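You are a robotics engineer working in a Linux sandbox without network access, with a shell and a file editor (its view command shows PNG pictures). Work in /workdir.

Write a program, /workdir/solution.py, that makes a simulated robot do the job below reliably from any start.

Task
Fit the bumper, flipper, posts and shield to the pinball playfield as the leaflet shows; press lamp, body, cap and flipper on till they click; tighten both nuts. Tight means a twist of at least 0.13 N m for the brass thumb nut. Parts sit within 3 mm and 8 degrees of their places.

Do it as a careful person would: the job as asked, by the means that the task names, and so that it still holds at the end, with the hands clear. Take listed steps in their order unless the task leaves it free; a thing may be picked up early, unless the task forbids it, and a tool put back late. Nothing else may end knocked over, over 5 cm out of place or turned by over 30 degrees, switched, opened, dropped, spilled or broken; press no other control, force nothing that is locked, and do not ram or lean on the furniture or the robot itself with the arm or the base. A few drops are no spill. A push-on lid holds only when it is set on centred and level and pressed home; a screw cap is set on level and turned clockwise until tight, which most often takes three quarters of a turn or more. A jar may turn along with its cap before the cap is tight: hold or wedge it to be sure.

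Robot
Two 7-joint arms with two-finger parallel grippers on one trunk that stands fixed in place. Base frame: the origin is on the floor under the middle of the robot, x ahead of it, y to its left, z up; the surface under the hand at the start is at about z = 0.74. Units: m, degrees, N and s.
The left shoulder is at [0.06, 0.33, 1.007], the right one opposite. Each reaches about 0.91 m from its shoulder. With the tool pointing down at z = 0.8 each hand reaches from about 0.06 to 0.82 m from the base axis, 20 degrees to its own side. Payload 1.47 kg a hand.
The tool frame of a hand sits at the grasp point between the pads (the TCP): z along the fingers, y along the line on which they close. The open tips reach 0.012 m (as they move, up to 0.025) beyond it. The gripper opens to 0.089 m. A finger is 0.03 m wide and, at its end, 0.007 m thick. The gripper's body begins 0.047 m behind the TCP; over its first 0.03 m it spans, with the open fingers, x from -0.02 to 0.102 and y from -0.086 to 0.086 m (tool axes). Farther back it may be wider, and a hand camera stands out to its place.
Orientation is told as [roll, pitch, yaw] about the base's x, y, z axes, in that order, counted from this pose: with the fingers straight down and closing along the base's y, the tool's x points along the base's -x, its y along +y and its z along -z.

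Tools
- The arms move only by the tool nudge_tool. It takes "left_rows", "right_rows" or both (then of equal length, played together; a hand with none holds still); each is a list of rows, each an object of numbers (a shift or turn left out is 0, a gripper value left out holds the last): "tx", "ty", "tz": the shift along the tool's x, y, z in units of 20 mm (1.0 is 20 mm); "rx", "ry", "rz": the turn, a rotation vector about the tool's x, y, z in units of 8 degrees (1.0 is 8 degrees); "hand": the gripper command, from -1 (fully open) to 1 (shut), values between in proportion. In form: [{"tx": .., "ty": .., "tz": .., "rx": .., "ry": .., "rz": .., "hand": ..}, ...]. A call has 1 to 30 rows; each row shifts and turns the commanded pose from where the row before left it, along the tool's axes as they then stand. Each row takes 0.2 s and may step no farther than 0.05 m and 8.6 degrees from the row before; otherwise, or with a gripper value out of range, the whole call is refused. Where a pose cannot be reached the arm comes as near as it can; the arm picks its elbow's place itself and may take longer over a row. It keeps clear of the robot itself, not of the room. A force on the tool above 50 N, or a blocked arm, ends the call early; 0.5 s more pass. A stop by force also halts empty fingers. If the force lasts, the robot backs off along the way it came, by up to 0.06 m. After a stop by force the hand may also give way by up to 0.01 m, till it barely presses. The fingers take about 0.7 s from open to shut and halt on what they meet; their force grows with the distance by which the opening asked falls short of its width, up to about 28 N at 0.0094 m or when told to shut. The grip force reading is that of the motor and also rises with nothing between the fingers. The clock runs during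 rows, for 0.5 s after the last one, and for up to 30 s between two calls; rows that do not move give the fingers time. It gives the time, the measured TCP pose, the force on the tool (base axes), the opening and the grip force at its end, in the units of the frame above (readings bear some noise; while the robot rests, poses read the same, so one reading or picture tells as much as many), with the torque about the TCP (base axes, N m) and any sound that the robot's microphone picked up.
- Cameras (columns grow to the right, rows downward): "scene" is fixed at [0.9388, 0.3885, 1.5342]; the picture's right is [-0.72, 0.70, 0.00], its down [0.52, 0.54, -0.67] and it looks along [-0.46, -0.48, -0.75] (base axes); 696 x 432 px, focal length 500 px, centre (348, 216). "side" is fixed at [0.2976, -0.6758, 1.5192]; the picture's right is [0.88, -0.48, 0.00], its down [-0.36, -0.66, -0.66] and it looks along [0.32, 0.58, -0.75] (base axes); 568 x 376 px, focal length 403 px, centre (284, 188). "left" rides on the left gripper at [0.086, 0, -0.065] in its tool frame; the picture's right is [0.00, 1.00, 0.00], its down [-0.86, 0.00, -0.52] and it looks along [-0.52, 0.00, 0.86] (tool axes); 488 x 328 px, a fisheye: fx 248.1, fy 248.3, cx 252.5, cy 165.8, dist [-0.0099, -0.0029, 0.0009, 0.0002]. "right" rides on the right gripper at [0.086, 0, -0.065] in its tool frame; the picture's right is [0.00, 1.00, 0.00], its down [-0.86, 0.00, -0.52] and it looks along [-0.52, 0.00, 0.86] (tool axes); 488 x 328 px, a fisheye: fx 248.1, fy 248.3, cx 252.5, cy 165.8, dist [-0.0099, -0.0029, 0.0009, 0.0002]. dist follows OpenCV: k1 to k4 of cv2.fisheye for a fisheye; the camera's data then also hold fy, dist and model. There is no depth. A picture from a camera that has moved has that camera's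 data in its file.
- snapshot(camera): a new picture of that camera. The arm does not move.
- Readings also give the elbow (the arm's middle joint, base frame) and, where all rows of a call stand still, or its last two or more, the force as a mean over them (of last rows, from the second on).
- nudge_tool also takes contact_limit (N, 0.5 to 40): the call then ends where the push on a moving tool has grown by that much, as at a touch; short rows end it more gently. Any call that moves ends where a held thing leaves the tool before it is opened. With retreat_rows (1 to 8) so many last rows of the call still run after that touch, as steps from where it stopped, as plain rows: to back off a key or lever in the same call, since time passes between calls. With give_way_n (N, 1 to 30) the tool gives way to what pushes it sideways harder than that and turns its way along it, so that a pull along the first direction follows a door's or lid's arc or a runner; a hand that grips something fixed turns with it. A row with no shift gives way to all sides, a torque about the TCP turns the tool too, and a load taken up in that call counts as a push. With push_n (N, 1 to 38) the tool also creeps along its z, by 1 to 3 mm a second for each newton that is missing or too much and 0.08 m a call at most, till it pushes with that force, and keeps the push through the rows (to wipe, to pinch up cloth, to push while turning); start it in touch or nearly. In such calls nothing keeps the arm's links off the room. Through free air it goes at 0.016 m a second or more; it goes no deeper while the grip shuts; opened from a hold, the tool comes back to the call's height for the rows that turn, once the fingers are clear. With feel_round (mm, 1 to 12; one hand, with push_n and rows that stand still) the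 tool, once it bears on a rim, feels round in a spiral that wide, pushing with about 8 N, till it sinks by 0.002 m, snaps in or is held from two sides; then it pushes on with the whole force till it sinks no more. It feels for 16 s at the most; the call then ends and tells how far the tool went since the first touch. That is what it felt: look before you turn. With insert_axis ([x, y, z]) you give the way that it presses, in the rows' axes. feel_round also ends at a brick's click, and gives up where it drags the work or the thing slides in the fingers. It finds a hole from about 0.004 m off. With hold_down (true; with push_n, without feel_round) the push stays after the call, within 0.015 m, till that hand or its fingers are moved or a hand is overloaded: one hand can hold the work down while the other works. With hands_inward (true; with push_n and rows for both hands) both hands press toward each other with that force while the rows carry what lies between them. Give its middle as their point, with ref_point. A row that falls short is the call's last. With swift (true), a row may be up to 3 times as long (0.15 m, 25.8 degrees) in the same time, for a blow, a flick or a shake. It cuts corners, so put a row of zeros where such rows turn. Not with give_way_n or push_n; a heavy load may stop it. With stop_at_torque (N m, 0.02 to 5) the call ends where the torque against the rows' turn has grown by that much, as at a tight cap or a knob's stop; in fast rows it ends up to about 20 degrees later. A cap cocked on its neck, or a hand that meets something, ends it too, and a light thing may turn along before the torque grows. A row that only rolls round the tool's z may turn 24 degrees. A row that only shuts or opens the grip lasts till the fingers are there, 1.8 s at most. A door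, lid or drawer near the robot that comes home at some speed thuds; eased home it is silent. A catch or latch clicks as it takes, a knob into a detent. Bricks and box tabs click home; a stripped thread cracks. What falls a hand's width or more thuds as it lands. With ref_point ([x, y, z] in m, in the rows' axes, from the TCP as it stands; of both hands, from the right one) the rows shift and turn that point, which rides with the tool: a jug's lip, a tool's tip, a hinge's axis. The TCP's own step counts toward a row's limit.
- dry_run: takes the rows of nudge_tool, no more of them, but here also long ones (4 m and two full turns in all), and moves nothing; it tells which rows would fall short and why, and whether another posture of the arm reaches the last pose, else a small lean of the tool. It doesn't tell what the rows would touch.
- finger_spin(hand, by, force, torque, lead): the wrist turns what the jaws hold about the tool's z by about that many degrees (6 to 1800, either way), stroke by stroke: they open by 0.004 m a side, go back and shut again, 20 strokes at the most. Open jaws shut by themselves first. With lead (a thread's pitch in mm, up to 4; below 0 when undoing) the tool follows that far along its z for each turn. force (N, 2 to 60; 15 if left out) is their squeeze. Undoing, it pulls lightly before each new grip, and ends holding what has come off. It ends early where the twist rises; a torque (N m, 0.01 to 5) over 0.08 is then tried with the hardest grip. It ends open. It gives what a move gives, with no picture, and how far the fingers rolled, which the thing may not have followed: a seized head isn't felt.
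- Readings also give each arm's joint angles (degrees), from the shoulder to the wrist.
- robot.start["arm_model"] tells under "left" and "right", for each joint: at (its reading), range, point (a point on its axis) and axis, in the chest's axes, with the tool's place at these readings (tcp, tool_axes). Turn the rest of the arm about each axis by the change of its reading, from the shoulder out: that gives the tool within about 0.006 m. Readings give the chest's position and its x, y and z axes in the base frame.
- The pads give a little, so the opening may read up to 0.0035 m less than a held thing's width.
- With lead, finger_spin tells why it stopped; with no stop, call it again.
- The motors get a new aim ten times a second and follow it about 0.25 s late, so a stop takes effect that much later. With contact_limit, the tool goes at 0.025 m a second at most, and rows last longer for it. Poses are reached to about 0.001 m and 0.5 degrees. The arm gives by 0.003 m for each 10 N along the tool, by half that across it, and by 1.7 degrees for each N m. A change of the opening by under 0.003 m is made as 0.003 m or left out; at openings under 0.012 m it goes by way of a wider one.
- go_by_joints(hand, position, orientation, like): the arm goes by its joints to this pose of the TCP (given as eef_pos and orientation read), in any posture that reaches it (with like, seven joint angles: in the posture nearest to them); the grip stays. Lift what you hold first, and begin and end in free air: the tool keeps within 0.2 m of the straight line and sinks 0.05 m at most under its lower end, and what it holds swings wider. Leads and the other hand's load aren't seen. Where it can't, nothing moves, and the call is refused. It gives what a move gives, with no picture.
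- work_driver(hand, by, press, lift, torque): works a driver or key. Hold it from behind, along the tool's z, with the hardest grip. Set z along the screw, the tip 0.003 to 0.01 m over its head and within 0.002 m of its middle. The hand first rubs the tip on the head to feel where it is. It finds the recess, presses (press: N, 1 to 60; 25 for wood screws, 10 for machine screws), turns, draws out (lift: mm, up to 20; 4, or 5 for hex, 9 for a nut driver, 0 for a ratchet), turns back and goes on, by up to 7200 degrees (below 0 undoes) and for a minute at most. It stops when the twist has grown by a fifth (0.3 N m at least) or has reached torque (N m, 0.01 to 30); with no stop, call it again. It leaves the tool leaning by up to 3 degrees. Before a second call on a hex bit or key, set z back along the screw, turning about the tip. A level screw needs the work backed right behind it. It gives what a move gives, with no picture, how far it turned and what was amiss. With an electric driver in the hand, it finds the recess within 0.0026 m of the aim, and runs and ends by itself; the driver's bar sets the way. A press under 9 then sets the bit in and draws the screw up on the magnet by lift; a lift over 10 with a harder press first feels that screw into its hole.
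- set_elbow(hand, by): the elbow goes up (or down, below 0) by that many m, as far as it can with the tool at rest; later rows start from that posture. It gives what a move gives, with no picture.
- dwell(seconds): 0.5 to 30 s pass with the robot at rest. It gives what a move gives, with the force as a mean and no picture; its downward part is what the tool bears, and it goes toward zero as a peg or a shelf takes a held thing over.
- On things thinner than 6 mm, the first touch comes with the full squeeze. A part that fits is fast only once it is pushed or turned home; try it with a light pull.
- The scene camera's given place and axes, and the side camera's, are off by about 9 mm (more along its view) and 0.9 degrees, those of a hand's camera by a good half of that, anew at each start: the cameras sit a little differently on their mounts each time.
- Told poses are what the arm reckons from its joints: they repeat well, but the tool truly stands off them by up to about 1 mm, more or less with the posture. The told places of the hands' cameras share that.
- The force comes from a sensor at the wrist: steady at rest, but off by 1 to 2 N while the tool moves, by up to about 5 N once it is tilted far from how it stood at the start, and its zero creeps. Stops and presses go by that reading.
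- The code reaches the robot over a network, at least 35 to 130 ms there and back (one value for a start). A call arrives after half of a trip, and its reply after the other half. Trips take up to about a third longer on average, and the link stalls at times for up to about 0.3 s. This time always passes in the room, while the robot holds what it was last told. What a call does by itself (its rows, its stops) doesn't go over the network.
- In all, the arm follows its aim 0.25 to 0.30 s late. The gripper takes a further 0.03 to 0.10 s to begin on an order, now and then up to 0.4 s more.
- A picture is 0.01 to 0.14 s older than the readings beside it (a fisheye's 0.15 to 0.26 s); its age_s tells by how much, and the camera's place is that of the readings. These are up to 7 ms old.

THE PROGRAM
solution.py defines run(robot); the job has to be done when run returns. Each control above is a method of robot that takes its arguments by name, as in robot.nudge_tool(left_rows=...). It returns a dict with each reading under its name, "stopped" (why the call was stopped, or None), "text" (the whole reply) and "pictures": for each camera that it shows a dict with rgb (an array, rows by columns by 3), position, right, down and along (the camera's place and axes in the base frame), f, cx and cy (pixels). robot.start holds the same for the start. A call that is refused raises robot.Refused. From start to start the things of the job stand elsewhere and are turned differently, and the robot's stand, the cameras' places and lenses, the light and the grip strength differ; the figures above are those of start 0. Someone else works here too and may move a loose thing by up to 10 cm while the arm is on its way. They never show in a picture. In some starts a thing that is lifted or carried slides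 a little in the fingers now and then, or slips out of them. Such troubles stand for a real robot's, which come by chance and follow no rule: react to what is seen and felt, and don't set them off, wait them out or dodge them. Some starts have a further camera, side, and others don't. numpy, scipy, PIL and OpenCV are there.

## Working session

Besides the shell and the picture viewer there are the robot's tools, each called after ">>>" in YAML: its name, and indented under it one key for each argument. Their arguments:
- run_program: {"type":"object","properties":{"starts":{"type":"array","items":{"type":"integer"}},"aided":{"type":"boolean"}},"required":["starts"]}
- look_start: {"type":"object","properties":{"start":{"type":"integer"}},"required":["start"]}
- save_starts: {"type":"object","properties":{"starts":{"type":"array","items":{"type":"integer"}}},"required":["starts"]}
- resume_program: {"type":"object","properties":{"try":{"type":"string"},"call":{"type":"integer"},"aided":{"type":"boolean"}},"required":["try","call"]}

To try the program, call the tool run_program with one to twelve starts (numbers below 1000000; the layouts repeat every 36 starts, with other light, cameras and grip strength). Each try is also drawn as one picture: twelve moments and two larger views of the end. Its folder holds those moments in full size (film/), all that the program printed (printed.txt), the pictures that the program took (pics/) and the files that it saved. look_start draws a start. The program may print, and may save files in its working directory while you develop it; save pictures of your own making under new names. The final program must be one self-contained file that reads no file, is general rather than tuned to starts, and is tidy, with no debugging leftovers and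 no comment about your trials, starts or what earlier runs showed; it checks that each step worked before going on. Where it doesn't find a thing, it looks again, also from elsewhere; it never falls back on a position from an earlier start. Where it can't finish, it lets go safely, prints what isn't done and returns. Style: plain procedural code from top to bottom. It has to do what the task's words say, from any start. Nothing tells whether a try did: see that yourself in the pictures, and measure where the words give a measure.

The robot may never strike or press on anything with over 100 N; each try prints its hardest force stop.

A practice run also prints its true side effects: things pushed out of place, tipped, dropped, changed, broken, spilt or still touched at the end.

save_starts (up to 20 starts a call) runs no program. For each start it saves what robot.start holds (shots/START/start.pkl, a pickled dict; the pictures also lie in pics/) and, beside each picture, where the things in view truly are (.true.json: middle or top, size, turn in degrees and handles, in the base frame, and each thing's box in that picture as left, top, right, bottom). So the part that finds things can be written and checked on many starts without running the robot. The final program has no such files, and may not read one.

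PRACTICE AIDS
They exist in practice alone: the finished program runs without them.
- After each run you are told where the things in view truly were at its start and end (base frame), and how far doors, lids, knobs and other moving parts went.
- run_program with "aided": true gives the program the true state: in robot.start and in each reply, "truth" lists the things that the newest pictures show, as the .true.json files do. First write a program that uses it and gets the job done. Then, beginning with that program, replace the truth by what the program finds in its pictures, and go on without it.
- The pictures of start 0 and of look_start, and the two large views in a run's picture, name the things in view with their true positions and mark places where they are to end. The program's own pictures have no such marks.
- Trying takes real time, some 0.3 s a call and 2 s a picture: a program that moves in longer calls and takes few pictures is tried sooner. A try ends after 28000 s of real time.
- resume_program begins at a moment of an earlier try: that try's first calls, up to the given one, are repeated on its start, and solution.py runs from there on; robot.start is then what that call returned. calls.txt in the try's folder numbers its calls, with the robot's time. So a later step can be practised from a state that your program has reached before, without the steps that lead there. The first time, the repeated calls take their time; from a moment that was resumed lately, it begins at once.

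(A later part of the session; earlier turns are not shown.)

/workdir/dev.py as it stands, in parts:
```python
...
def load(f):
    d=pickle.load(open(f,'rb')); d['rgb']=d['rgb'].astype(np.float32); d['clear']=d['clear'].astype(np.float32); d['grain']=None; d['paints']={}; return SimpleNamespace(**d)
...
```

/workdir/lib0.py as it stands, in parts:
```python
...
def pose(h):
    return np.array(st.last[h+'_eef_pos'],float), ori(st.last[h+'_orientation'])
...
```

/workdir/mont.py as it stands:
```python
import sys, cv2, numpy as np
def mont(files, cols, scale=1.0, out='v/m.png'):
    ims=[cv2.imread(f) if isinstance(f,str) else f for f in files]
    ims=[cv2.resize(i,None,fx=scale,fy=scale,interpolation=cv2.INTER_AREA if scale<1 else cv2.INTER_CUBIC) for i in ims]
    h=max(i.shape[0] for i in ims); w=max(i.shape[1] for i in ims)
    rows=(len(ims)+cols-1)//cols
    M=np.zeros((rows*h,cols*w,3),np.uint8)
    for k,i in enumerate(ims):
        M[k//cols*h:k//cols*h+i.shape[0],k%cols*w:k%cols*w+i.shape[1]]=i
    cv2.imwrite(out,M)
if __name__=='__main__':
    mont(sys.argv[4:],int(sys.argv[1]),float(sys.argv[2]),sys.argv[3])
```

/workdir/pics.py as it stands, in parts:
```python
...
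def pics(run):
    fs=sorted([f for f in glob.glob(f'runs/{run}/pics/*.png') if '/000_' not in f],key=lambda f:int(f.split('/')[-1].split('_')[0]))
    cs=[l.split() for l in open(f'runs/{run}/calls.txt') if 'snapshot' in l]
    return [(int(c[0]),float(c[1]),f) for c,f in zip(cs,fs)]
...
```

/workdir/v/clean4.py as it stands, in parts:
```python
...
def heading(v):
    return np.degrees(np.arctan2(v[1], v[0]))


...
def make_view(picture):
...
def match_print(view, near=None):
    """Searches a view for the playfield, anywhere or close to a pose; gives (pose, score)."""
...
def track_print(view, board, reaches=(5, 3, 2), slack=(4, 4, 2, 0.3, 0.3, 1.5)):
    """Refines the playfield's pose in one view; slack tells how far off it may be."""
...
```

View /workdir/runs/055_start321/film.png

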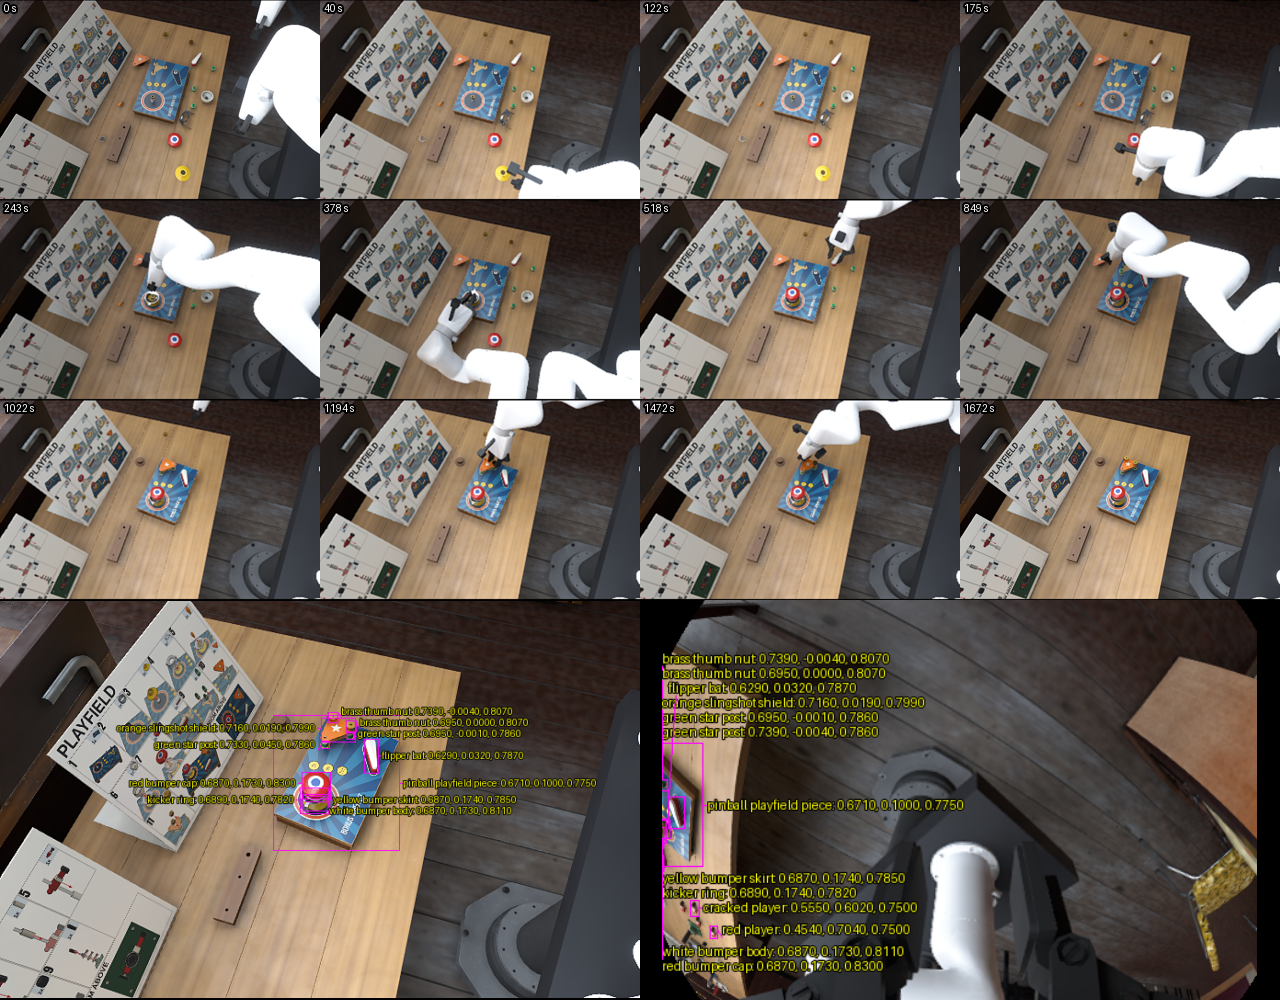

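```bash
cd /workdir; cat v/probe.py; echo ------; cat v/probe2.py; echo ------; grep -n 'slide_board\|plan_slide\|job.home' solution.py; awk '/^def plan_slide/,/^$/' solution.py; sed -n "$(grep -n '^def slide_board' solution.py | cut -d: -f1),+40p" solution.py; sed -n "$(grep -n '^def press_home' solution.py | cut -d: -f1),+32p" solution.py
```

```text
def run(robot):
    for cam in ("left", "right"):
        for t in robot.snapshot(camera=cam).get("truth") or []:
            if any(k in str(t) for k in ("lamp", "spring", "body")):
                print(cam, str(t)[:170])
------
def run(robot):
    r = robot.dwell(seconds=0.5)
    for s in (robot.start, r):
        print([l[:200] for l in s["text"].split("\n") if not l.startswith(("left", "right", "chest"))])
------
1530:def plan_slide(job, part):
1536:        pose = shift(*job.home + way - before[:2, 3]) @ before
1632:    job.home = job.board[:2, 3]
2003:def slide_board(job, pose):
2159:        slide_board(job, plan_slide(job, part))
def plan_slide(job, part):
    """A free place for the playfield, near its first one and no farther off, where it least hinders taking a part."""
    others = np.vstack([job.clutter] + [part_points(other) for name in KINDS for other in loose_parts(job, name)])
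    corners = box_points((*-BOARD_HALF, 0), (*BOARD_HALF, 0), 1)
    before, choices = job.board, [(np.inf, job.board)]
    for way in arc((0, 0), 0.038, 9, 85, 275)[0]:
        pose = shift(*job.home + way - before[:2, 3]) @ before
        if off_board(pose, others).min() > 0.003 and sample(job.table, to_cells(apply(pose, corners))).all():
            move_board(job, pose)
            plan = plan_move(job, make_relief(job, part), part, part.pose[None], direct=False)
            choices.append(((plan.cost if plan else 99) - 20 * off_board(pose, middle_of(part)), pose))
    move_board(job, before)
    return min(choices, key=lambda choice: choice[0])[1]

def slide_board(job, pose):
    """Slides the playfield to a pose, holding it across its two long studs."""
    move, opening = pose @ inverse(job.board), 0.076
    studs = apply(job.board, lifted(np.array(STUDS_MM[1:]) * MM))
    choices = np.array(list(itertools.product((0.008, 0.014, 0.02), (90, 270), (0, 10, 20, 30, 40))))
    tools = np.array([tool_pose(studs.mean(0) + height * UP, heading(studs[1] - studs[0]) + azimuth, tilt)
                      for height, azimuth, tilt in choices]) @ shift(z=0.004 - tip_reach(0.05))
    tools[:, 2, 3] += 0.015 * tools[:, 2, 0]
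    arm, tool = easiest(job, make_relief(job), tools, opening, choices @ (200, 0, 0.05))
    tool = come_over(job, arm, tool, opening) if arm and np.linalg.norm(move[:3, 3]) > 0.01 else None
    if tool is not None:
        if not glide(job, arm, tool, 0.004, contact_limit=5):
            set_opening(job, arm, 0)
            glide(job, arm, move @ tool, 0.003, contact_limit=15)
            move_board(job, shift(*(arm.aim - tool)[:2, 3]) @ job.board)
            set_opening(job, arm, opening)
        lift_to(job, arm, CARRY_Z)
        follow_board(job, look(job, arm))


def press_home(job, step):
    """Presses a part on its pin with the fingertips till it clicks; False if they don't find it there."""
    opening = 0.036 if step.name == "body" else 0.0
    top = apply(step.part.pose, (0, 0, SHAPES[step.name].points[:, 2].max() + MM))
    angles = np.array(list(itertools.product(range(0, 360, 15), (0, 12, 24, 36))))
    tools = np.array([tool_pose(top, azimuth, tilt) @ shift(0.0145 * (tilt > 0), 0, -tip_reach(opening))
                      for azimuth, tilt in angles])
    arm, tool = easiest(job, make_relief(job, step.part), shift(z=0.005) @ tools, opening,
                        angles[:, 1] / 6 + failed_before(job, tools) / 3)
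    tool = arm and come_over(job, arm, shift(z=-0.005) @ tool, opening)
    if tool is None:
        return False
    job.misses.append(tool)
    sink_to(job, arm, tool, (0.014, 0.009))
    there = touch_down(job, arm, tool[2, 3] - 0.005) and tool_now(job, arm)[2, 3] - tool[2, 3] < 0.003
    if there:
        press(job, arm, tool[:2, 3], MOST_PUSH)
    lift_to(job, arm, CARRY_Z)
    step.done = job.clicked
    return there or job.clicked

def press_home(job, step):
    """Presses a part on its pin with the fingertips till it clicks; False if they don't find it there."""
    opening = 0.036 if step.name == "body" else 0.0
    top = apply(step.part.pose, (0, 0, SHAPES[step.name].points[:, 2].max() + MM))
    angles = np.array(list(itertools.product(range(0, 360, 15), (0, 12, 24, 36))))
    tools = np.array([tool_pose(top, azimuth, tilt) @ shift(0.0145 * (tilt > 0), 0, -tip_reach(opening))
                      for azimuth, tilt in angles])
    arm, tool = easiest(job, make_relief(job, step.part), shift(z=0.005) @ tools, opening,
                        angles[:, 1] / 6 + failed_before(job, tools) / 3)
    tool = arm and come_over(job, arm, shift(z=-0.005) @ tool, opening)
    if tool is None:
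        return False
    job.misses.append(tool)
    sink_to(job, arm, tool, (0.014, 0.009))
    there = touch_down(job, arm, tool[2, 3] - 0.005) and tool_now(job, arm)[2, 3] - tool[2, 3] < 0.003
    if there:
        press(job, arm, tool[:2, 3], MOST_PUSH)
    lift_to(job, arm, CARRY_Z)
    step.done = job.clicked
    return there or job.clicked


def screwed(pose, axis, angle, depth=0.0):
    """A pose turned clockwise round an upright axis and lowered."""
    return frame(axis) @ upright(0, 0, -depth, -angle) @ frame(-axis) @ pose


def screw(job, arm, axis, angle, depth, pace, **options):
    """Turns the hand clockwise round an upright axis, by a pace a row, while it sinks; gives the angle that it went."""
    count = min(int(abs(angle) / pace - 1e-6) + 1, 30)
    row = rows_between(arm.aim, screwed(arm.aim, axis, angle / count, depth / count), 1, 90)
    aim = screwed(arm.aim, axis, angle, depth)
    stopped = nudge(job, arm, row * count, swift=bool(abs(angle) / count > 8.5), **options)
```

```bash
cd /workdir && ls runs/055_start321/pics | head -8; ls runs/055_start321/pics | wc -l; cat runs/055_start321/pics/$(ls runs/055_start321/pics | grep json | sed -n 10p); echo; cat pics.py; sed -n "$(grep -n '^def make_view' solution.py | cut -d: -f1),+16p" solution.py; sed -n "$(grep -n '^def follow_board' solution.py | cut -d: -f1),+22p" solution.py; sed -n "$(grep -n '^def locate_print' solution.py | cut -d: -f1),+6p" solution.py
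```

```text
000_left.json
000_left.png
000_right.json
000_right.png
000_scene.json
000_scene.png
000_side.json
000_side.png
190
{"position": [0.598, 0.2376, 0.9481], "right": [0.7744, -0.2659, 0.574], "down": [-0.5589, -0.7125, 0.4241], "along": [0.2962, -0.6493, -0.7005], "f": 248.1, "cx": 252.5, "cy": 165.8, "fy": 248.3, "dist": [-0.0099, -0.0029, 0.0009, 0.0002], "model": "fisheye", "age_s": 0.219}
import sys,glob,cv2
from mont import mont
def pics(run):
    fs=sorted([f for f in glob.glob(f'runs/{run}/pics/*.png') if '/000_' not in f],key=lambda f:int(f.split('/')[-1].split('_')[0]))
    cs=[l.split() for l in open(f'runs/{run}/calls.txt') if 'snapshot' in l]
    return [(int(c[0]),float(c[1]),f) for c,f in zip(cs,fs)]
if __name__=='__main__':
    run,a,b=sys.argv[1],float(sys.argv[2]),float(sys.argv[3]); sc=float(sys.argv[4]) if len(sys.argv)>4 else 0.6
    ims=[]
    for n,t,f in pics(run):
        if a<=t<=b:
            im=cv2.imread(f); cv2.putText(im,f'{n} {t:.0f}s {f.split("/")[-1][:-4]}',(60,20),0,.7,(0,255,255),2); ims.append(im)
    print(len(ims)); mont(ims[:30],int(1500/488/sc),sc)
def make_view(picture):
    axes = np.array([picture["right"], picture["down"], picture["along"]]).T
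    told = frame(picture["position"], Rotation.from_matrix(axes).as_matrix())
    return SimpleNamespace(
        rgb=np.asarray(picture["rgb"], np.float32), told=told, pose=told,
        focus=np.array([picture["f"], picture.get("fy", picture["f"])]),
        centre=np.array([picture["cx"], picture["cy"]]), dist=picture.get("dist"),
        clear=np.ones(picture["rgb"].shape[:2], np.float32), grain=None, paints={}, hand=None)


def to_pixels(view, local):
    """Pixels of points that are given in the camera's own frame."""
    if view.dist is None:
        scale = 1 / np.maximum(local[..., 2], 1e-3)
    else:
        radius = np.hypot(local[..., 0], local[..., 1]) + 1e-12
        angle = np.arctan2(radius, local[..., 2])
def follow_board(job, view):
    """Brings the playfield's pose up to date from a view; False if too little of its print shows."""
    view = SimpleNamespace(**{**vars(view), "clear": view.clear.copy()})
    held = job.arms[view.hand].held
    covers = [part_points(step.part) for step in job.steps if step.part]
    for points in covers + ([apply(view.tool @ held.in_hand, SHAPES[held.name].points)] if held else []):
        cv2.fillConvexPoly(view.clear, cv2.convexHull(np.int32(project(view, points).round())), 0)
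    reaches, slack = (8, 5, 3, 2), (4, 4, 0.3, 0.05, 0.05, 1.5)
    track = track_print(view, job.board, reaches, slack)
    for near in (job.board, None):
        if track.share < 0.4:
            track = max(track, track_print(view, match_print(view, near)[0], reaches, slack), key=lambda fit: fit.count)
    jumped = np.linalg.norm((track.pose - job.board)[:2, 3]) > 0.015
    seen = track.count > 25 and track.share > (0.5 if jumped else 0.3)
    if seen:
        move_board(job, upright(*track.pose[:3, 3], heading(track.pose[:, 0])))
    return seen


def look_over_board(job, arm):
    """A view from a hand that hovers over the playfield, whose pose it brings up to date; None if that isn't seen.

    Where the fingers hide the print, the hand draws back for a look at it.
def locate_print(view, near):
    """The playfield's pose in a view whose camera may be a centimetre or two off."""
    rough, _ = match_print(view, near)
    return track_print(view, rough, (10, 7, 4, 2.5, 2), (15, 15, 15, 2, 2, 4))


def fit_mount(views, tracks):
```

```bash
cd /workdir && cat > t90.py <<'E'
import sys,json,cv2,numpy as np
sys.path.insert(0,'v')
import clean4 as S
from pics import pics
run=sys.argv[1]
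for n,t,f in pics(run):
    if 'scene' in f or 'side' in f: continue
    p=json.load(open(f[:-4]+'.json')); p['rgb']=cv2.imread(f)[...,::-1].copy()
    v=S.make_view(p)
    try:
        rough,sc=S.match_print(v)
        tr=S.track_print(v,rough,(10,7,4,2.5,2),(15,15,15,2,2,4))
    except Exception as e:
        continue
    if tr.share>0.3 and tr.count>60:
        print(n,t,f.split('/')[-1],np.round(tr.pose[:2,3],3),round(float(S.heading(tr.pose[:,0])),1),round(tr.share,2),tr.count)
E
python3 t90.py 055_start321
```

```text
7 14.0 009_left.png [0.698 0.112] -78.7 0.94 462
10 17.6 012_left.png [0.697 0.113] -78.8 0.97 504
13 21.3 016_left.png [0.699 0.115] -78.8 0.84 439
16 24.3 019_left.png [0.704 0.114] -79.0 0.87 454
19 28.0 023_left.png [0.702 0.112] -78.9 0.98 520
22 31.6 026_left.png [0.703 0.11 ] -78.5 0.96 471
25 35.3 030_left.png [0.702 0.113] -78.8 1.0 170
28 38.1 033_left.png [0.701 0.113] -78.7 0.98 145
31 41.5 037_left.png [0.701 0.113] -78.8 0.95 303
34 45.0 040_left.png [0.702 0.114] -79.0 0.99 397
38 50.3 045_left.png [0.703 0.113] -78.9 0.91 483
41 52.7 049_left.png [0.703 0.113] -78.9 0.92 486
48 63.8 057_right.png [0.693 0.117] -78.2 0.94 470
51 67.5 061_right.png [0.701 0.116] -78.5 0.92 489
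54 71.1 064_right.png [0.701 0.108] -78.6 0.86 436
57 73.9 068_right.png [0.7   0.108] -78.8 0.88 443
60 77.5 071_right.png [0.7   0.115] -78.6 0.94 499
63 81.1 075_right.png [0.693 0.117] -78.1 0.94 480
67 87.4 080_right.png [0.7   0.114] -78.5 0.87 337
70 90.3 083_right.png [0.699 0.113] -78.6 0.97 433
76 128.9 091_left.png [0.694 0.115] -78.8 1.0 127
79 132.8 094_left.png [0.698 0.11 ] -78.7 0.97 514
84 146.3 100_left.png [0.699 0.114] -78.9 0.78 132
92 158.0 110_left.png [0.699 0.112] -78.9 0.85 442
99 167.5 118_left.png [0.699 0.112] -78.9 0.86 447
113 187.1 134_left.png [0.696 0.114] -78.9 0.81 424
124 199.4 146_left.png [0.696 0.114] -78.9 0.94 489
141 222.7 165_left.png [0.702 0.115] -78.7 0.91 483
146 228.8 171_left.png [0.702 0.115] -78.7 0.79 404
150 232.3 175_left.png [0.702 0.115] -78.7 0.88 463
157 250.2 183_left.png [0.699 0.113] -78.9 0.81 272
212 339.0 243_right.png [0.691 0.117] -78.5 0.9 433
215 341.8 247_right.png [0.692 0.117] -78.5 0.92 283
234 372.5 267_left.png [0.697 0.103] -79.1 0.62 287
249 387.8 283_left.png [0.697 0.103] -79.2 0.51 226
256 396.7 290_left.png [0.696 0.113] -78.9 0.89 471
279 426.6 315_left.png [0.696 0.114] -78.9 0.83 435
294 445.2 331_left.png [0.696 0.114] -78.9 0.85 443
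300 450.9 337_left.png [0.696 0.114] -78.9 0.86 453
325 486.5 363_left.png [0.696 0.114] -78.9 0.83 433
339 502.4 378_left.png [0.696 0.114] -78.9 0.86 449
348 517.1 387_right.png [0.696 0.108] -78.4 0.47 247
360 537.0 402_right.png [0.692 0.118] -78.4 0.78 213
375 554.1 418_right.png [0.692 0.118] -78.4 0.85 247
384 567.3 427_left.png [0.696 0.115] -78.8 0.84 444
400 590.6 444_left.png [0.695 0.103] -78.7 0.54 149
408 601.4 452_left.png [0.698 0.113] -78.8 0.57 303
415 611.2 460_left.png [0.697 0.114] -78.9 0.56 294
421 619.5 466_left.png [0.697 0.114] -78.7 0.8 224
429 630.3 474_left.png [0.697 0.113] -78.8 0.7 369
436 640.2 482_left.png [0.698 0.113] -78.9 0.7 371
442 648.7 488_left.png [0.698 0.112] -78.9 0.79 390
450 660.1 496_left.png [0.699 0.113] -78.9 0.55 234
457 669.8 503_left.png [0.699 0.113] -79.1 0.53 238
462 704.9 509_left.png [0.702 0.113] -79.1 0.58 265
467 712.6 514_left.png [0.701 0.108] -79.3 0.65 199
472 750.3 520_left.png [0.702 0.113] -79.1 0.59 272
477 758.1 525_left.png [0.701 0.108] -79.3 0.65 201
482 793.5 531_left.png [0.698 0.109] -79.1 0.44 91
486 798.6 535_left.png [0.697 0.108] -79.2 0.75 396
490 803.4 539_left.png [0.697 0.109] -79.2 0.43 88
497 818.5 546_left.png [0.674 0.099] -85.8 0.76 237
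502 853.4 552_left.png [0.679 0.104] -85.6 0.54 201
506 858.8 556_left.png [0.677 0.099] -85.8 0.72 227
530 927.1 581_left.png [0.672 0.101] -85.5 0.72 200
537 938.5 588_right.png [0.673 0.097] -85.2 0.57 303
545 980.0 597_left.png [0.673 0.104] -85.6 0.61 324
554 991.3 606_left.png [0.673 0.104] -85.6 0.54 288
559 996.9 611_left.png [0.673 0.104] -85.6 0.57 287
563 1000.4 615_left.png [0.673 0.104] -85.6 0.61 325
580 1025.9 633_right.png [0.677 0.106] -85.2 0.72 380
588 1036.0 641_right.png [0.678 0.104] -85.2 0.71 378
594 1044.2 647_right.png [0.674 0.108] -85.1 0.74 255
748 1287.9 805_right.png [0.676 0.103] -85.6 0.74 390
756 1297.5 813_right.png [0.676 0.101] -85.7 0.61 324
762 1305.6 819_right.png [0.675 0.104] -85.7 0.74 393
```

```bash
cd /workdir && (python3 t90.py 055_start280 > v/t280.txt & python3 t90.py 055_start289 > v/t289.txt & wait); awk 'NR>18 && NR%2' v/t280.txt; echo; awk 'NR>18 && NR%2' v/t289.txt; cat t75.py; python3 t75.py 055_start281:0.577:0.265 055_start284:0.703:-0.039 055_start288:0.65:-0.016
```

```text
66 82.9 079_right.png [ 0.712 -0.04 ] -85.5 0.96 506
78 128.5 094_left.png [ 0.713 -0.042] -86.5 0.7 371
101 175.8 121_left.png [ 0.715 -0.042] -86.4 0.87 462
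122 203.9 144_left.png [ 0.715 -0.042] -86.4 0.91 483
143 230.1 168_left.png [ 0.714 -0.044] -86.0 0.72 333
155 245.8 181_left.png [ 0.717 -0.037] -85.7 0.77 406
179 277.6 207_left.png [ 0.715 -0.04 ] -86.8 0.84 444
206 313.7 236_left.png [ 0.715 -0.042] -86.4 0.81 430
227 338.1 259_left.png [ 0.715 -0.042] -86.4 0.85 450
250 368.8 283_left.png [ 0.715 -0.042] -86.4 0.81 416
279 406.4 314_right.png [ 0.716 -0.046] -85.7 0.8 296
300 432.5 336_right.png [ 0.712 -0.042] -85.7 0.77 391
332 477.5 370_right.png [ 0.719 -0.042] -85.9 0.77 404
354 509.4 393_right.png [ 0.712 -0.042] -85.6 0.79 417
376 540.0 416_right.png [ 0.713 -0.046] -85.5 0.78 413
396 565.2 437_right.png [ 0.712 -0.045] -85.6 0.68 285
414 588.2 456_right.png [ 0.712 -0.042] -85.6 0.73 384
428 606.0 471_right.png [ 0.713 -0.046] -85.8 0.75 236
549 817.2 597_right.png [ 0.718 -0.041] -86.5 0.79 419
558 831.9 607_right.png [ 0.714 -0.039] -86.2 0.81 224
574 852.3 623_right.png [ 0.712 -0.043] -86.2 0.53 255

67 86.4 080_right.png [0.683 0.067] -81.8 0.87 458
76 128.4 091_left.png [0.685 0.072] -81.5 0.99 426
92 157.5 110_left.png [0.687 0.071] -81.5 0.82 423
113 187.8 134_left.png [0.687 0.071] -81.5 0.8 413
126 204.6 148_left.png [0.683 0.071] -81.5 0.77 260
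141 224.2 165_left.png [0.684 0.071] -81.3 0.73 356
160 248.7 186_left.png [0.691 0.062] -81.1 0.62 280
187 277.6 215_left.png [0.687 0.071] -81.5 0.88 465
220 328.7 251_left.png [0.677 0.063] -81.6 0.43 230
244 382.8 278_left.png [0.685 0.072] -81.4 0.99 141
267 413.8 302_left.png [0.688 0.071] -81.5 0.86 445
282 432.9 318_left.png [0.687 0.071] -81.5 0.82 423
313 475.2 351_right.png [0.683 0.061] -81.9 0.71 297
344 521.4 383_left.png [0.687 0.07 ] -81.3 0.58 276
364 551.7 404_right.png [0.681 0.066] -81.9 0.61 125
375 564.3 416_right.png [0.683 0.068] -81.9 0.64 314
396 595.5 438_right.png [0.681 0.066] -81.9 0.73 385
412 619.0 455_left.png [0.687 0.068] -81.4 0.72 213
433 644.4 476_left.png [0.686 0.07 ] -81.5 0.56 230
451 669.3 495_right.png [0.68  0.064] -81.9 0.66 343
460 678.6 504_right.png [0.68  0.065] -82.0 0.7 365
482 708.9 527_right.png [0.68  0.066] -82.0 0.73 384
645 957.2 696_right.png [0.681 0.066] -82.4 0.69 303
658 972.8 709_right.png [0.679 0.065] -82.8 0.66 350
666 981.0 717_right.png [0.678 0.064] -82.8 0.64 340
675 992.8 727_right.png [0.678 0.062] -82.7 0.72 329
# crops round the bumper from the hand pictures while it is built: run:x:y
from replay import *
rows=[]
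for a in sys.argv[1:]:
    run,x,y=a.split(':'); c=np.array([float(x),float(y),0.795]); ims=[]
    for n,t,f in pics(run)[20:]:
        v=raw(f); d=c-v.pose[:3,3]
        if np.linalg.norm(d)<0.2 and unit(d)@v.pose[:3,2]>0.9:
            im=crop(v,c,0.04,100)[0]; label(im,f'{run[-3:]} {t:.0f}'); ims.append(im)
    rows+=(ims+[np.zeros((100,100,3),np.uint8)]*14)[:14]
mont(rows,14)
```

View /workdir/v/m.png

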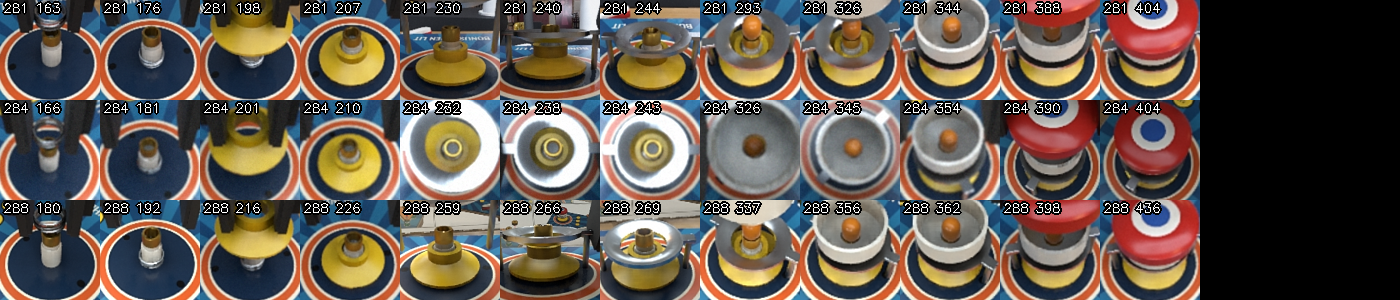

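```bash
cd /workdir && python3 - <<'E'
from pics import pics
for r,a,b in (('055_start281',340,420),('055_start284',340,410),('055_start288',350,440)):
    print(r,[(n,t,f.split('/')[-1]) for n,t,f in pics(r) if a<=t<=b])
E
cat > v/probe3.py <<'E'
def run(robot):
    for cam in ("left", "right"):
        for t in robot.snapshot(camera=cam).get("truth") or []:
            if any(k in str(t) for k in ("lamp", "body", "bumper cap")):
                print(cam, str(t)[:130])
E
cp v/probe3.py solution.py; sed -n 255,285p runs/055_start281/calls.txt
```

```text
055_start281 [(229, 344.1, '260_left.png'), (235, 353.0, '267_left.png'), (243, 364.0, '275_left.png'), (246, 368.0, '278_left.png'), (251, 374.9, '284_left.png'), (260, 387.9, '293_left.png'), (275, 404.2, '309_left.png'), (283, 417.1, '318_right.png')]
055_start284 [(217, 345.4, '249_left.png'), (224, 353.8, '256_left.png'), (240, 378.4, '274_right.png'), (249, 390.3, '283_right.png'), (261, 404.1, '296_right.png')]
055_start288 [(220, 356.4, '252_right.png'), (226, 362.4, '258_right.png'), (243, 386.8, '277_left.png'), (252, 398.3, '286_left.png'), (271, 435.6, '306_left.png')]
255 381.6 s nudge_tool
256 382.4 s nudge_tool
257 384.8 s go_by_joints
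258 386.8 s nudge_tool
259 387.9 s dwell
260 387.9 s snapshot
261 389.0 s nudge_tool
262 389.9 s nudge_tool
263 391.8 s nudge_tool
264 392.9 s nudge_tool
265 393.9 s nudge_tool
266 394.9 s nudge_tool
267 395.9 s nudge_tool
268 396.9 s nudge_tool
269 397.8 s nudge_tool
270 399.4 s nudge_tool
271 400.8 s nudge_tool
272 401.8 s nudge_tool
273 403.1 s nudge_tool
274 404.2 s dwell
275 404.2 s snapshot
276 405.5 s nudge_tool
277 406.8 s nudge_tool
278 409.5 s go_by_joints
279 412.3 s go_by_joints
280 414.2 s go_by_joints
281 416.0 s nudge_tool
282 417.0 s dwell
283 417.1 s snapshot
284 418.2 s nudge_tool
285 420.4 s nudge_tool
```

>>> resume_program:
  try: "055_start281"
  call: 260
  aided: true

```text
start 281: the program ran to its end; ended at 388 s after 2 calls; force stops 0; side effects: pop cap is still touched; picture: runs/056_start281/film.png
truly, at the start (base frame, m): pinball playfield piece middle [0.571, 0.191, 0.775], turned -79.0 degrees; skirt spring middle [0.352, 0.375, 0.744], turned -180.0 degrees; yellow bumper skirt middle [0.332, 0.516, 0.748], turned 11.0 degrees; kicker ring middle [0.559, 0.576, 0.753], turned -70.0 degrees; green star post middle [0.849, -0.03, 0.752], turned 19.0 degrees; green star post middle [0.466, 0.02, 0.752], turned 36.0 degrees; green star post middle [0.722, -0.119, 0.752], turned -178.0 degrees; orange slingshot shield middle [0.676, -0.049, 0.759], turned -49.0 degrees; orange bumper lamp middle [0.414, 0.417, 0.746], turned -95.0 degrees; white bumper body middle [0.417, 0.356, 0.755], turned -173.0 degrees; red bumper cap middle [0.404, 0.568, 0.75], turned 69.0 degrees; flipper bat middle [0.426, 0.165, 0.751], turned 122.0 degrees; brass thumb nut middle [0.774, 0.076, 0.746], turned -43.0 degrees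; brass thumb nut middle [0.556, -0.02, 0.746], turned -25.0 degrees; drilled oak block middle [0.624, 0.472, 0.749], turned -79.0 degrees; round oak rest middle [0.685, -0.05, 0.749], turned -49.0 degrees
truly, at the end (base frame, m): pinball playfield piece middle [0.571, 0.191, 0.775], turned -79.0 degrees; yellow bumper skirt middle [0.578, 0.265, 0.785], turned -39.0 degrees; kicker ring middle [0.577, 0.266, 0.782], turned -79.0 degrees; green star post middle [0.849, -0.03, 0.752], turned 19.0 degrees; green star post middle [0.466, 0.02, 0.752], turned 36.0 degrees; green star post middle [0.722, -0.119, 0.752], turned -178.0 degrees; orange slingshot shield middle [0.676, -0.049, 0.759], turned -49.0 degrees; orange bumper lamp middle [0.578, 0.266, 0.812], turned 86.0 degrees; white bumper body middle [0.578, 0.266, 0.811], turned 106.0 degrees; red bumper cap middle [0.578, 0.266, 0.856], turned 38.0 degrees; flipper bat middle [0.426, 0.165, 0.751], turned 122.0 degrees; brass thumb nut middle [0.774, 0.076, 0.746], turned -43.0 degrees; brass thumb nut middle [0.556, -0.02, 0.746], turned -25.0 degrees; drilled oak block middle [0.624, 0.472, 0.749], turned -79.0 degrees; pinball leaflet middle [0.89, 0.223, 0.873], turned -77.0 degrees; round oak rest middle [0.685, -0.05, 0.749], turned -49.0 degrees
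left {'name': 'orange bumper lamp', 'centre': [0.578, 0.266, 0.812], 'size': [0.013, 0.013, 0.026], 'yaw': 86.0, 'tilt': 0, 'foot_top_z
left {'name': 'white bumper body', 'centre': [0.578, 0.266, 0.811], 'size': [0.047, 0.048, 0.031], 'yaw': 106.0, 'tilt': 0, 'foot_top_z
left {'name': 'red bumper cap', 'centre': [0.578, 0.266, 0.856], 'size': [0.056, 0.056, 0.02], 'yaw': 38.0, 'tilt': 0, 'foot_top_z': [0
right {'name': 'orange bumper lamp', 'centre': [0.578, 0.266, 0.812], 'size': [0.013, 0.013, 0.026], 'yaw': 86.0, 'tilt': 0, 'foot_top_z
right {'name': 'white bumper body', 'centre': [0.578, 0.266, 0.811], 'size': [0.047, 0.048, 0.031], 'yaw': 106.0, 'tilt': 0, 'foot_top_z
right {'name': 'red bumper cap', 'centre': [0.578, 0.266, 0.856], 'size': [0.056, 0.056, 0.02], 'yaw': 38.0, 'tilt': 0, 'foot_top_z': [0
```

>>> resume_program:
  try: "055_start281"
  call: 275
  aided: true

```text
start 281: the program ran to its end; ended at 404 s after 2 calls; force stops 0; side effects: none; picture: runs/057_start281/film.png
truly, at the start (base frame, m): pinball playfield piece middle [0.571, 0.191, 0.775], turned -79.0 degrees; skirt spring middle [0.352, 0.375, 0.744], turned -180.0 degrees; yellow bumper skirt middle [0.332, 0.516, 0.748], turned 11.0 degrees; kicker ring middle [0.559, 0.576, 0.753], turned -70.0 degrees; green star post middle [0.849, -0.03, 0.752], turned 19.0 degrees; green star post middle [0.466, 0.02, 0.752], turned 36.0 degrees; green star post middle [0.722, -0.119, 0.752], turned -178.0 degrees; orange slingshot shield middle [0.676, -0.049, 0.759], turned -49.0 degrees; orange bumper lamp middle [0.414, 0.417, 0.746], turned -95.0 degrees; white bumper body middle [0.417, 0.356, 0.755], turned -173.0 degrees; red bumper cap middle [0.404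, 0.568, 0.75], turned 69.0 degrees; flipper bat middle [0.426, 0.165, 0.751], turned 122.0 degrees; brass thumb nut middle [0.774, 0.076, 0.746], turned -43.0 degrees; brass thumb nut middle [0.556, -0.02, 0.746], turned -25.0 degrees; drilled oak block middle [0.624, 0.472, 0.749], turned -79.0 degrees; round oak rest middle [0.685, -0.05, 0.749], turned -49.0 degrees
truly, at the end (base frame, m): pinball playfield piece middle [0.571, 0.191, 0.775], turned -79.0 degrees; yellow bumper skirt middle [0.578, 0.265, 0.785], turned -39.0 degrees; kicker ring middle [0.577, 0.266, 0.782], turned -79.0 degrees; green star post middle [0.849, -0.03, 0.752], turned 19.0 degrees; green star post middle [0.466, 0.02, 0.752], turned 36.0 degrees; green star post middle [0.722, -0.119, 0.752], turned -178.0 degrees; orange slingshot shield middle [0.676, -0.049, 0.759], turned -49.0 degrees; white bumper body middle [0.578, 0.266, 0.811], turned 106.0 degrees; red bumper cap middle [0.578, 0.266, 0.831], turned 38.0 degrees; flipper bat middle [0.426, 0.165, 0.751], turned 122.0 degrees; brass thumb nut middle [0.774, 0.076, 0.746], turned -43.0 degrees; brass thumb nut middle [0.556, -0.02, 0.746], turned -25.0 degrees; drilled oak block middle [0.624, 0.472, 0.749], turned -79.0 degrees; pinball leaflet middle [0.89, 0.223, 0.873], turned -77.0 degrees; round oak rest middle [0.685, -0.05, 0.749], turned -49.0 degrees
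left {'name': 'orange bumper lamp', 'centre': [0.578, 0.266, 0.812], 'size': [0.013, 0.013, 0.026], 'yaw': 86.0, 'tilt': 0, 'foot_top_z
left {'name': 'white bumper body', 'centre': [0.578, 0.266, 0.811], 'size': [0.047, 0.048, 0.031], 'yaw': 106.0, 'tilt': 0, 'foot_top_z
left {'name': 'red bumper cap', 'centre': [0.578, 0.266, 0.831], 'size': [0.056, 0.056, 0.02], 'yaw': 38.0, 'tilt': 0, 'foot_top_z': [0
right {'name': 'orange bumper lamp', 'centre': [0.578, 0.266, 0.812], 'size': [0.013, 0.013, 0.026], 'yaw': 86.0, 'tilt': 0, 'foot_top_z
right {'name': 'white bumper body', 'centre': [0.578, 0.266, 0.811], 'size': [0.047, 0.048, 0.031], 'yaw': 106.0, 'tilt': 0, 'foot_top_z
right {'name': 'red bumper cap', 'centre': [0.578, 0.266, 0.831], 'size': [0.056, 0.056, 0.02], 'yaw': 38.0, 'tilt': 0, 'foot_top_z': [0
```

>>> resume_program:
  try: "055_start284"
  call: 224
  aided: true

```text
start 284: the program ran to its end; ended at 354 s after 2 calls; force stops 0; side effects: none; picture: runs/058_start284/film.png
truly, at the start (base frame, m): pinball playfield piece middle [0.634, -0.01, 0.775], turned 173.0 degrees; skirt spring middle [0.59, 0.376, 0.744], turned 21.0 degrees; yellow bumper skirt middle [0.564, 0.307, 0.748], turned -41.0 degrees; kicker ring middle [0.752, 0.227, 0.759], turned -5.0 degrees; green star post middle [0.607, -0.279, 0.752], turned 73.0 degrees; green star post middle [0.821, -0.383, 0.752], turned -176.0 degrees; green star post middle [0.521, -0.305, 0.752], turned -134.0 degrees; orange slingshot shield middle [0.647, -0.172, 0.759], turned -124.0 degrees; orange bumper lamp middle [0.499, 0.218, 0.746], turned 94.0 degrees; white bumper body middle [0.922, 0.208, 0.755], turned -178.0 degrees; red bumper cap middle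 [0.581, 0.166, 0.75], turned -82.0 degrees; flipper bat middle [0.731, -0.265, 0.751], turned -86.0 degrees; brass thumb nut middle [0.576, -0.165, 0.746], turned 18.0 degrees; brass thumb nut middle [0.447, -0.172, 0.746], turned 161.0 degrees; round oak rest middle [0.648, -0.18, 0.749], turned -124.0 degrees; drilled oak block middle [0.748, 0.195, 0.749], turned -107.0 degrees
truly, at the end (base frame, m): pinball playfield piece middle [0.634, -0.01, 0.775], turned 173.0 degrees; yellow bumper skirt middle [0.704, -0.039, 0.785], turned -33.0 degrees; kicker ring middle [0.704, -0.038, 0.782], turned -7.0 degrees; green star post middle [0.607, -0.279, 0.752], turned 73.0 degrees; green star post middle [0.821, -0.383, 0.752], turned -176.0 degrees; green star post middle [0.521, -0.305, 0.752], turned -134.0 degrees; orange slingshot shield middle [0.647, -0.172, 0.759], turned -124.0 degrees; orange bumper lamp middle [0.703, -0.039, 0.812], turned -83.0 degrees; white bumper body middle [0.703, -0.039, 0.812], turned -140.0 degrees; red bumper cap middle [0.581, 0.166, 0.75], turned -82.0 degrees; flipper bat middle [0.731, -0.265, 0.751], turned -86.0 degrees; brass thumb nut middle [0.576, -0.165, 0.746], turned 18.0 degrees; brass thumb nut middle [0.447, -0.172, 0.746], turned 161.0 degrees; round oak rest middle [0.648, -0.18, 0.749], turned -124.0 degrees; pinball leaflet middle [0.942, -0.097, 0.873], turned -96.0 degrees; drilled oak block middle [0.748, 0.195, 0.749], turned -107.0 degrees
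left {'name': 'orange bumper lamp', 'centre': [0.703, -0.039, 0.812], 'size': [0.013, 0.013, 0.026], 'yaw': -83.0, 'tilt': 0, 'foot_top
left {'name': 'white bumper body', 'centre': [0.703, -0.039, 0.812], 'size': [0.047, 0.048, 0.031], 'yaw': -140.0, 'tilt': 0, 'foot_top
left {'name': 'red bumper cap', 'centre': [0.581, 0.166, 0.75], 'size': [0.056, 0.056, 0.02], 'yaw': -82.0, 'tilt': 0, 'foot_top_z': [0
right {'name': 'orange bumper lamp', 'centre': [0.703, -0.039, 0.812], 'size': [0.013, 0.013, 0.026], 'yaw': -83.0, 'tilt': 0, 'foot_top
right {'name': 'white bumper body', 'centre': [0.703, -0.039, 0.812], 'size': [0.047, 0.048, 0.031], 'yaw': -140.0, 'tilt': 0, 'foot_top
right {'name': 'red bumper cap', 'centre': [0.581, 0.166, 0.75], 'size': [0.056, 0.056, 0.02], 'yaw': -82.0, 'tilt': 0, 'foot_top_z': [0
```

>>> resume_program:
  try: "055_start288"
  call: 252
  aided: true

```text
start 288: the program ran to its end; ended at 398 s after 2 calls; force stops 0; side effects: pop cap is still touched; picture: runs/059_start288/film.png
truly, at the start (base frame, m): pinball playfield piece middle [0.619, -0.082, 0.775], turned -98.0 degrees; skirt spring middle [0.458, 0.057, 0.744], turned 70.0 degrees; yellow bumper skirt middle [0.518, 0.284, 0.748], turned 152.0 degrees; kicker ring middle [0.656, 0.109, 0.753], turned -97.0 degrees; green star post middle [0.446, -0.198, 0.752], turned -137.0 degrees; green star post middle [0.635, -0.406, 0.752], turned 50.0 degrees; green star post middle [0.497, -0.276, 0.752], turned -151.0 degrees; orange slingshot shield middle [0.592, -0.301, 0.759], turned -91.0 degrees; orange bumper lamp middle [0.59, 0.273, 0.746], turned -146.0 degrees; white bumper body middle [0.511, 0.175, 0.755], turned 91.0 degrees; red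 bumper cap middle [0.483, -0.049, 0.75], turned 17.0 degrees; flipper bat middle [0.424, -0.303, 0.751], turned -8.0 degrees; brass thumb nut middle [0.721, -0.299, 0.746], turned -143.0 degrees; brass thumb nut middle [0.512, -0.453, 0.746], turned -28.0 degrees; round oak rest middle [0.598, -0.308, 0.749], turned -91.0 degrees; drilled oak block middle [0.751, 0.166, 0.749], turned -98.0 degrees
truly, at the end (base frame, m): pinball playfield piece middle [0.619, -0.082, 0.775], turned -98.0 degrees; yellow bumper skirt middle [0.649, -0.014, 0.785], turned 128.0 degrees; kicker ring middle [0.648, -0.013, 0.782], turned 82.0 degrees; green star post middle [0.446, -0.198, 0.752], turned -137.0 degrees; green star post middle [0.635, -0.406, 0.752], turned 50.0 degrees; green star post middle [0.497, -0.276, 0.752], turned -151.0 degrees; orange slingshot shield middle [0.592, -0.301, 0.759], turned -91.0 degrees; orange bumper lamp middle [0.649, -0.014, 0.812], turned 81.0 degrees; white bumper body middle [0.649, -0.014, 0.811], turned 68.0 degrees; red bumper cap middle [0.649, -0.013, 0.856], turned 23.0 degrees; flipper bat middle [0.424, -0.303, 0.751], turned -8.0 degrees; brass thumb nut middle [0.721, -0.299, 0.746], turned -143.0 degrees; brass thumb nut middle [0.512, -0.453, 0.746], turned -28.0 degrees; drilled oak block middle [0.751, 0.166, 0.749], turned -98.0 degrees; pinball leaflet middle [0.888, -0.144, 0.873], turned -94.0 degrees; round oak rest middle [0.598, -0.308, 0.749], turned -91.0 degrees
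left {'name': 'orange bumper lamp', 'centre': [0.649, -0.014, 0.812], 'size': [0.013, 0.013, 0.026], 'yaw': 81.0, 'tilt': 0, 'foot_top_
left {'name': 'white bumper body', 'centre': [0.649, -0.014, 0.811], 'size': [0.047, 0.048, 0.031], 'yaw': 68.0, 'tilt': 0, 'foot_top_z
left {'name': 'red bumper cap', 'centre': [0.649, -0.013, 0.856], 'size': [0.056, 0.056, 0.02], 'yaw': 23.0, 'tilt': 0, 'foot_top_z': [
right {'name': 'orange bumper lamp', 'centre': [0.649, -0.014, 0.812], 'size': [0.013, 0.013, 0.026], 'yaw': 81.0, 'tilt': 0, 'foot_top_
right {'name': 'white bumper body', 'centre': [0.649, -0.014, 0.811], 'size': [0.047, 0.048, 0.031], 'yaw': 68.0, 'tilt': 0, 'foot_top_z
right {'name': 'red bumper cap', 'centre': [0.649, -0.013, 0.856], 'size': [0.056, 0.056, 0.02], 'yaw': 23.0, 'tilt': 0, 'foot_top_z': [
```

```bash
cd /workdir && sed -n "$(grep -n '^def leaflet_steps' v/clean4.py | cut -d: -f1),+22p" v/clean4.py; grep -n 'clicked' v/clean4.py; sed -n "$(grep -n '^def gripping' v/clean4.py | cut -d: -f1),+8p" v/clean4.py; sed -n "$(grep -n '^def press(' v/clean4.py | cut -d: -f1),+24p" v/clean4.py
cat > solution.py <<'E'
def run(robot):
    s = robot.start
    print({k: s[k] for k in s if k.startswith("left")}, [l for l in s["text"].split("\n") if "ound" in l or "lick" in l])
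    for t in robot.snapshot(camera="left").get("truth") or []:
        if "bumper cap" in str(t):
            print(t)
E
```

```text
def leaflet_steps():
    return [leaflet_step("spring", BUMPER_MM, 0, 33),
            leaflet_step("skirt", BUMPER_MM, 2.8, 33),
            leaflet_step("ring", BUMPER_MM, -14.3, 6),
            leaflet_step("lamp", BUMPER_MM, 24.7, 33, drop=4.5, click=True),
            leaflet_step("body", BUMPER_MM, 21, 51, drop=1.3, click=True),
            leaflet_step("cap", BUMPER_MM, 46.2, 52, drop=1.3, click=True),
            leaflet_step("flipper", SHAFT_MM, 1.9, 17, yaw=210, drop=1.3, click=True),
            *(leaflet_step("post", stud, 0, 36) for stud in STUDS_MM),
            leaflet_step("shield", np.mean(STUDS_MM, 0), 24, 36),
            *(leaflet_step("nut", stud, 27, 36, drop=5.3) for stud in STUDS_MM[1:])]


def loose_parts(job, name):
    return [part for part in job.parts if part.name == name and all(part is not step.part for step in job.steps)]


# ---------------------------------------------------------------- looking round

def find_board(job):
    """A first rough pose of the playfield, from the pictures at hand or else from over the table."""
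    pictures = job.robot.start["pictures"]
    job.board, score = max((match_print(make_view(pictures[hand])) for hand in HANDS), key=lambda match: match[1])
286:    job.clicked = (job.clicked or "snap" in sounds) and "pop" not in sounds.rpartition("snap")[2]
1827:    A hand that grips the part then eases off without pulling. False if nothing clicked or stood against the push.
1833:        if job.clicked or np.linalg.norm((tool_now(job, arm) - start)[:3, 3]) > 4.5 * MM:
1841:    return job.clicked or max(pushes) > 6
1937:    if tool_now(job, arm)[2, 3] > caught - 2 * MM and not job.clicked:
1955:        if job.clicked or not holding(job, arm) or left[2] < enough:
1956:            return job.clicked or holding(job, arm) and np.linalg.norm(left[:2]) < 7.5 * MM
2041:    step.done = job.clicked
2042:    return there or job.clicked
2137:    seated = placed and follow_board(job, views[0]) and on_seat(job, step, views, placed) or job.clicked
2144:        step.part, step.done = part, job.clicked or not step.drop
2166:    job.clicked, job.misses = False, []
2191:    job = SimpleNamespace(robot=robot, state=robot.start, settled=False, clicked=False, arms=arms,
def gripping(job, arm):
    """Whether the part that was taken is still between the fingers."""
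    return arm.held is not None and gap_now(job, arm) > 0.0015


def tool_now(job, arm):
    return shift(*reading(job, arm, "eef_pos")) @ turn("xyz", reading(job, arm, "orientation")) @ TOOL_DOWN


def press(job, arm, over, most):
    """Pushes down over a place, ever harder and at last with a small circling, until there is a click.

    A hand that grips the part then eases off without pulling. False if nothing clicked or stood against the push.
    """
    start, rest, pushes = tool_now(job, arm), reading(job, arm, "force"), [0.0]
    eased = arm.aim
    circling = list(arc((0, 0), 2 * MM, 6)[0]) * (most == MOST_PUSH)
    for aside in [0.0] * int(most / 4 + 1) + circling:
        if job.clicked or np.linalg.norm((tool_now(job, arm) - start)[:3, 3]) > 4.5 * MM:
            break
        pushes.append(bear_down(job, arm, rest, min(pushes[-1] + 5, most), over + aside))
    if gripping(job, arm):
        for push in (pushes[-1] / 3 + 1, 1):
            bear_down(job, arm, rest, push)
    else:
        glide(job, arm, eased, 0.003)
    return job.clicked or max(pushes) > 6


# ---------------------------------------------------------------- taking and setting down

def holding(job, arm):
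    """Whether the part that was taken fills the fingers as it should."""
    return gripping(job, arm) and abs(gap_now(job, arm) - arm.held.hold.width) < 0.004
```

>>> resume_program:
  try: "055_start281"
  call: 269
  aided: true

```text
start 281: the program ran to its end; ended at 398 s after 1 calls; force stops 0; side effects: pop cap is still touched; picture: runs/060_start281/film.png
truly, at the start (base frame, m): pinball playfield piece middle [0.571, 0.191, 0.775], turned -79.0 degrees; skirt spring middle [0.352, 0.375, 0.744], turned -180.0 degrees; yellow bumper skirt middle [0.332, 0.516, 0.748], turned 11.0 degrees; kicker ring middle [0.559, 0.576, 0.753], turned -70.0 degrees; green star post middle [0.849, -0.03, 0.752], turned 19.0 degrees; green star post middle [0.466, 0.02, 0.752], turned 36.0 degrees; green star post middle [0.722, -0.119, 0.752], turned -178.0 degrees; orange slingshot shield middle [0.676, -0.049, 0.759], turned -49.0 degrees; orange bumper lamp middle [0.414, 0.417, 0.746], turned -95.0 degrees; white bumper body middle [0.417, 0.356, 0.755], turned -173.0 degrees; red bumper cap middle [0.404, 0.568, 0.75], turned 69.0 degrees; flipper bat middle [0.426, 0.165, 0.751], turned 122.0 degrees; brass thumb nut middle [0.774, 0.076, 0.746], turned -43.0 degrees; brass thumb nut middle [0.556, -0.02, 0.746], turned -25.0 degrees; drilled oak block middle [0.624, 0.472, 0.749], turned -79.0 degrees; round oak rest middle [0.685, -0.05, 0.749], turned -49.0 degrees
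truly, at the end (base frame, m): pinball playfield piece middle [0.571, 0.191, 0.775], turned -79.0 degrees; yellow bumper skirt middle [0.578, 0.265, 0.785], turned -39.0 degrees; kicker ring middle [0.577, 0.266, 0.782], turned -79.0 degrees; green star post middle [0.849, -0.03, 0.752], turned 19.0 degrees; green star post middle [0.466, 0.02, 0.752], turned 36.0 degrees; green star post middle [0.722, -0.119, 0.752], turned -178.0 degrees; orange slingshot shield middle [0.676, -0.049, 0.759], turned -49.0 degrees; white bumper body middle [0.578, 0.266, 0.811], turned 106.0 degrees; red bumper cap middle [0.578, 0.266, 0.831], turned 38.0 degrees; flipper bat middle [0.426, 0.165, 0.751], turned 122.0 degrees; brass thumb nut middle [0.774, 0.076, 0.746], turned -43.0 degrees; brass thumb nut middle [0.556, -0.02, 0.746], turned -25.0 degrees; drilled oak block middle [0.624, 0.472, 0.749], turned -79.0 degrees; pinball leaflet middle [0.89, 0.223, 0.873], turned -77.0 degrees; round oak rest middle [0.685, -0.05, 0.749], turned -49.0 degrees
{'left_eef_pos': [0.5775, 0.2665, 0.8477], 'left_orientation': [0.0, 1.5, 175.7], 'left_force': [1.6, -0.5, 19.5], 'left_ft_torque': [0.0, 0.12, 0.0], 'left_opening': 0.056, 'left_finger_force': 27.7, 'left_joint angles': [6.2, 17.3, 0.8, 116.1, -0.4, 45.1, 2.9], 'left_elbow': [0.1962, 0.3141, 1.2709], "left joints allow a turn about the tool's z of": [210.0, -210.0]} []
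{'name': 'red bumper cap', 'centre': [0.578, 0.266, 0.831], 'size': [0.056, 0.056, 0.02], 'yaw': 38.0, 'tilt': 1, 'foot_top_z': [0.82, 0.842]}
```

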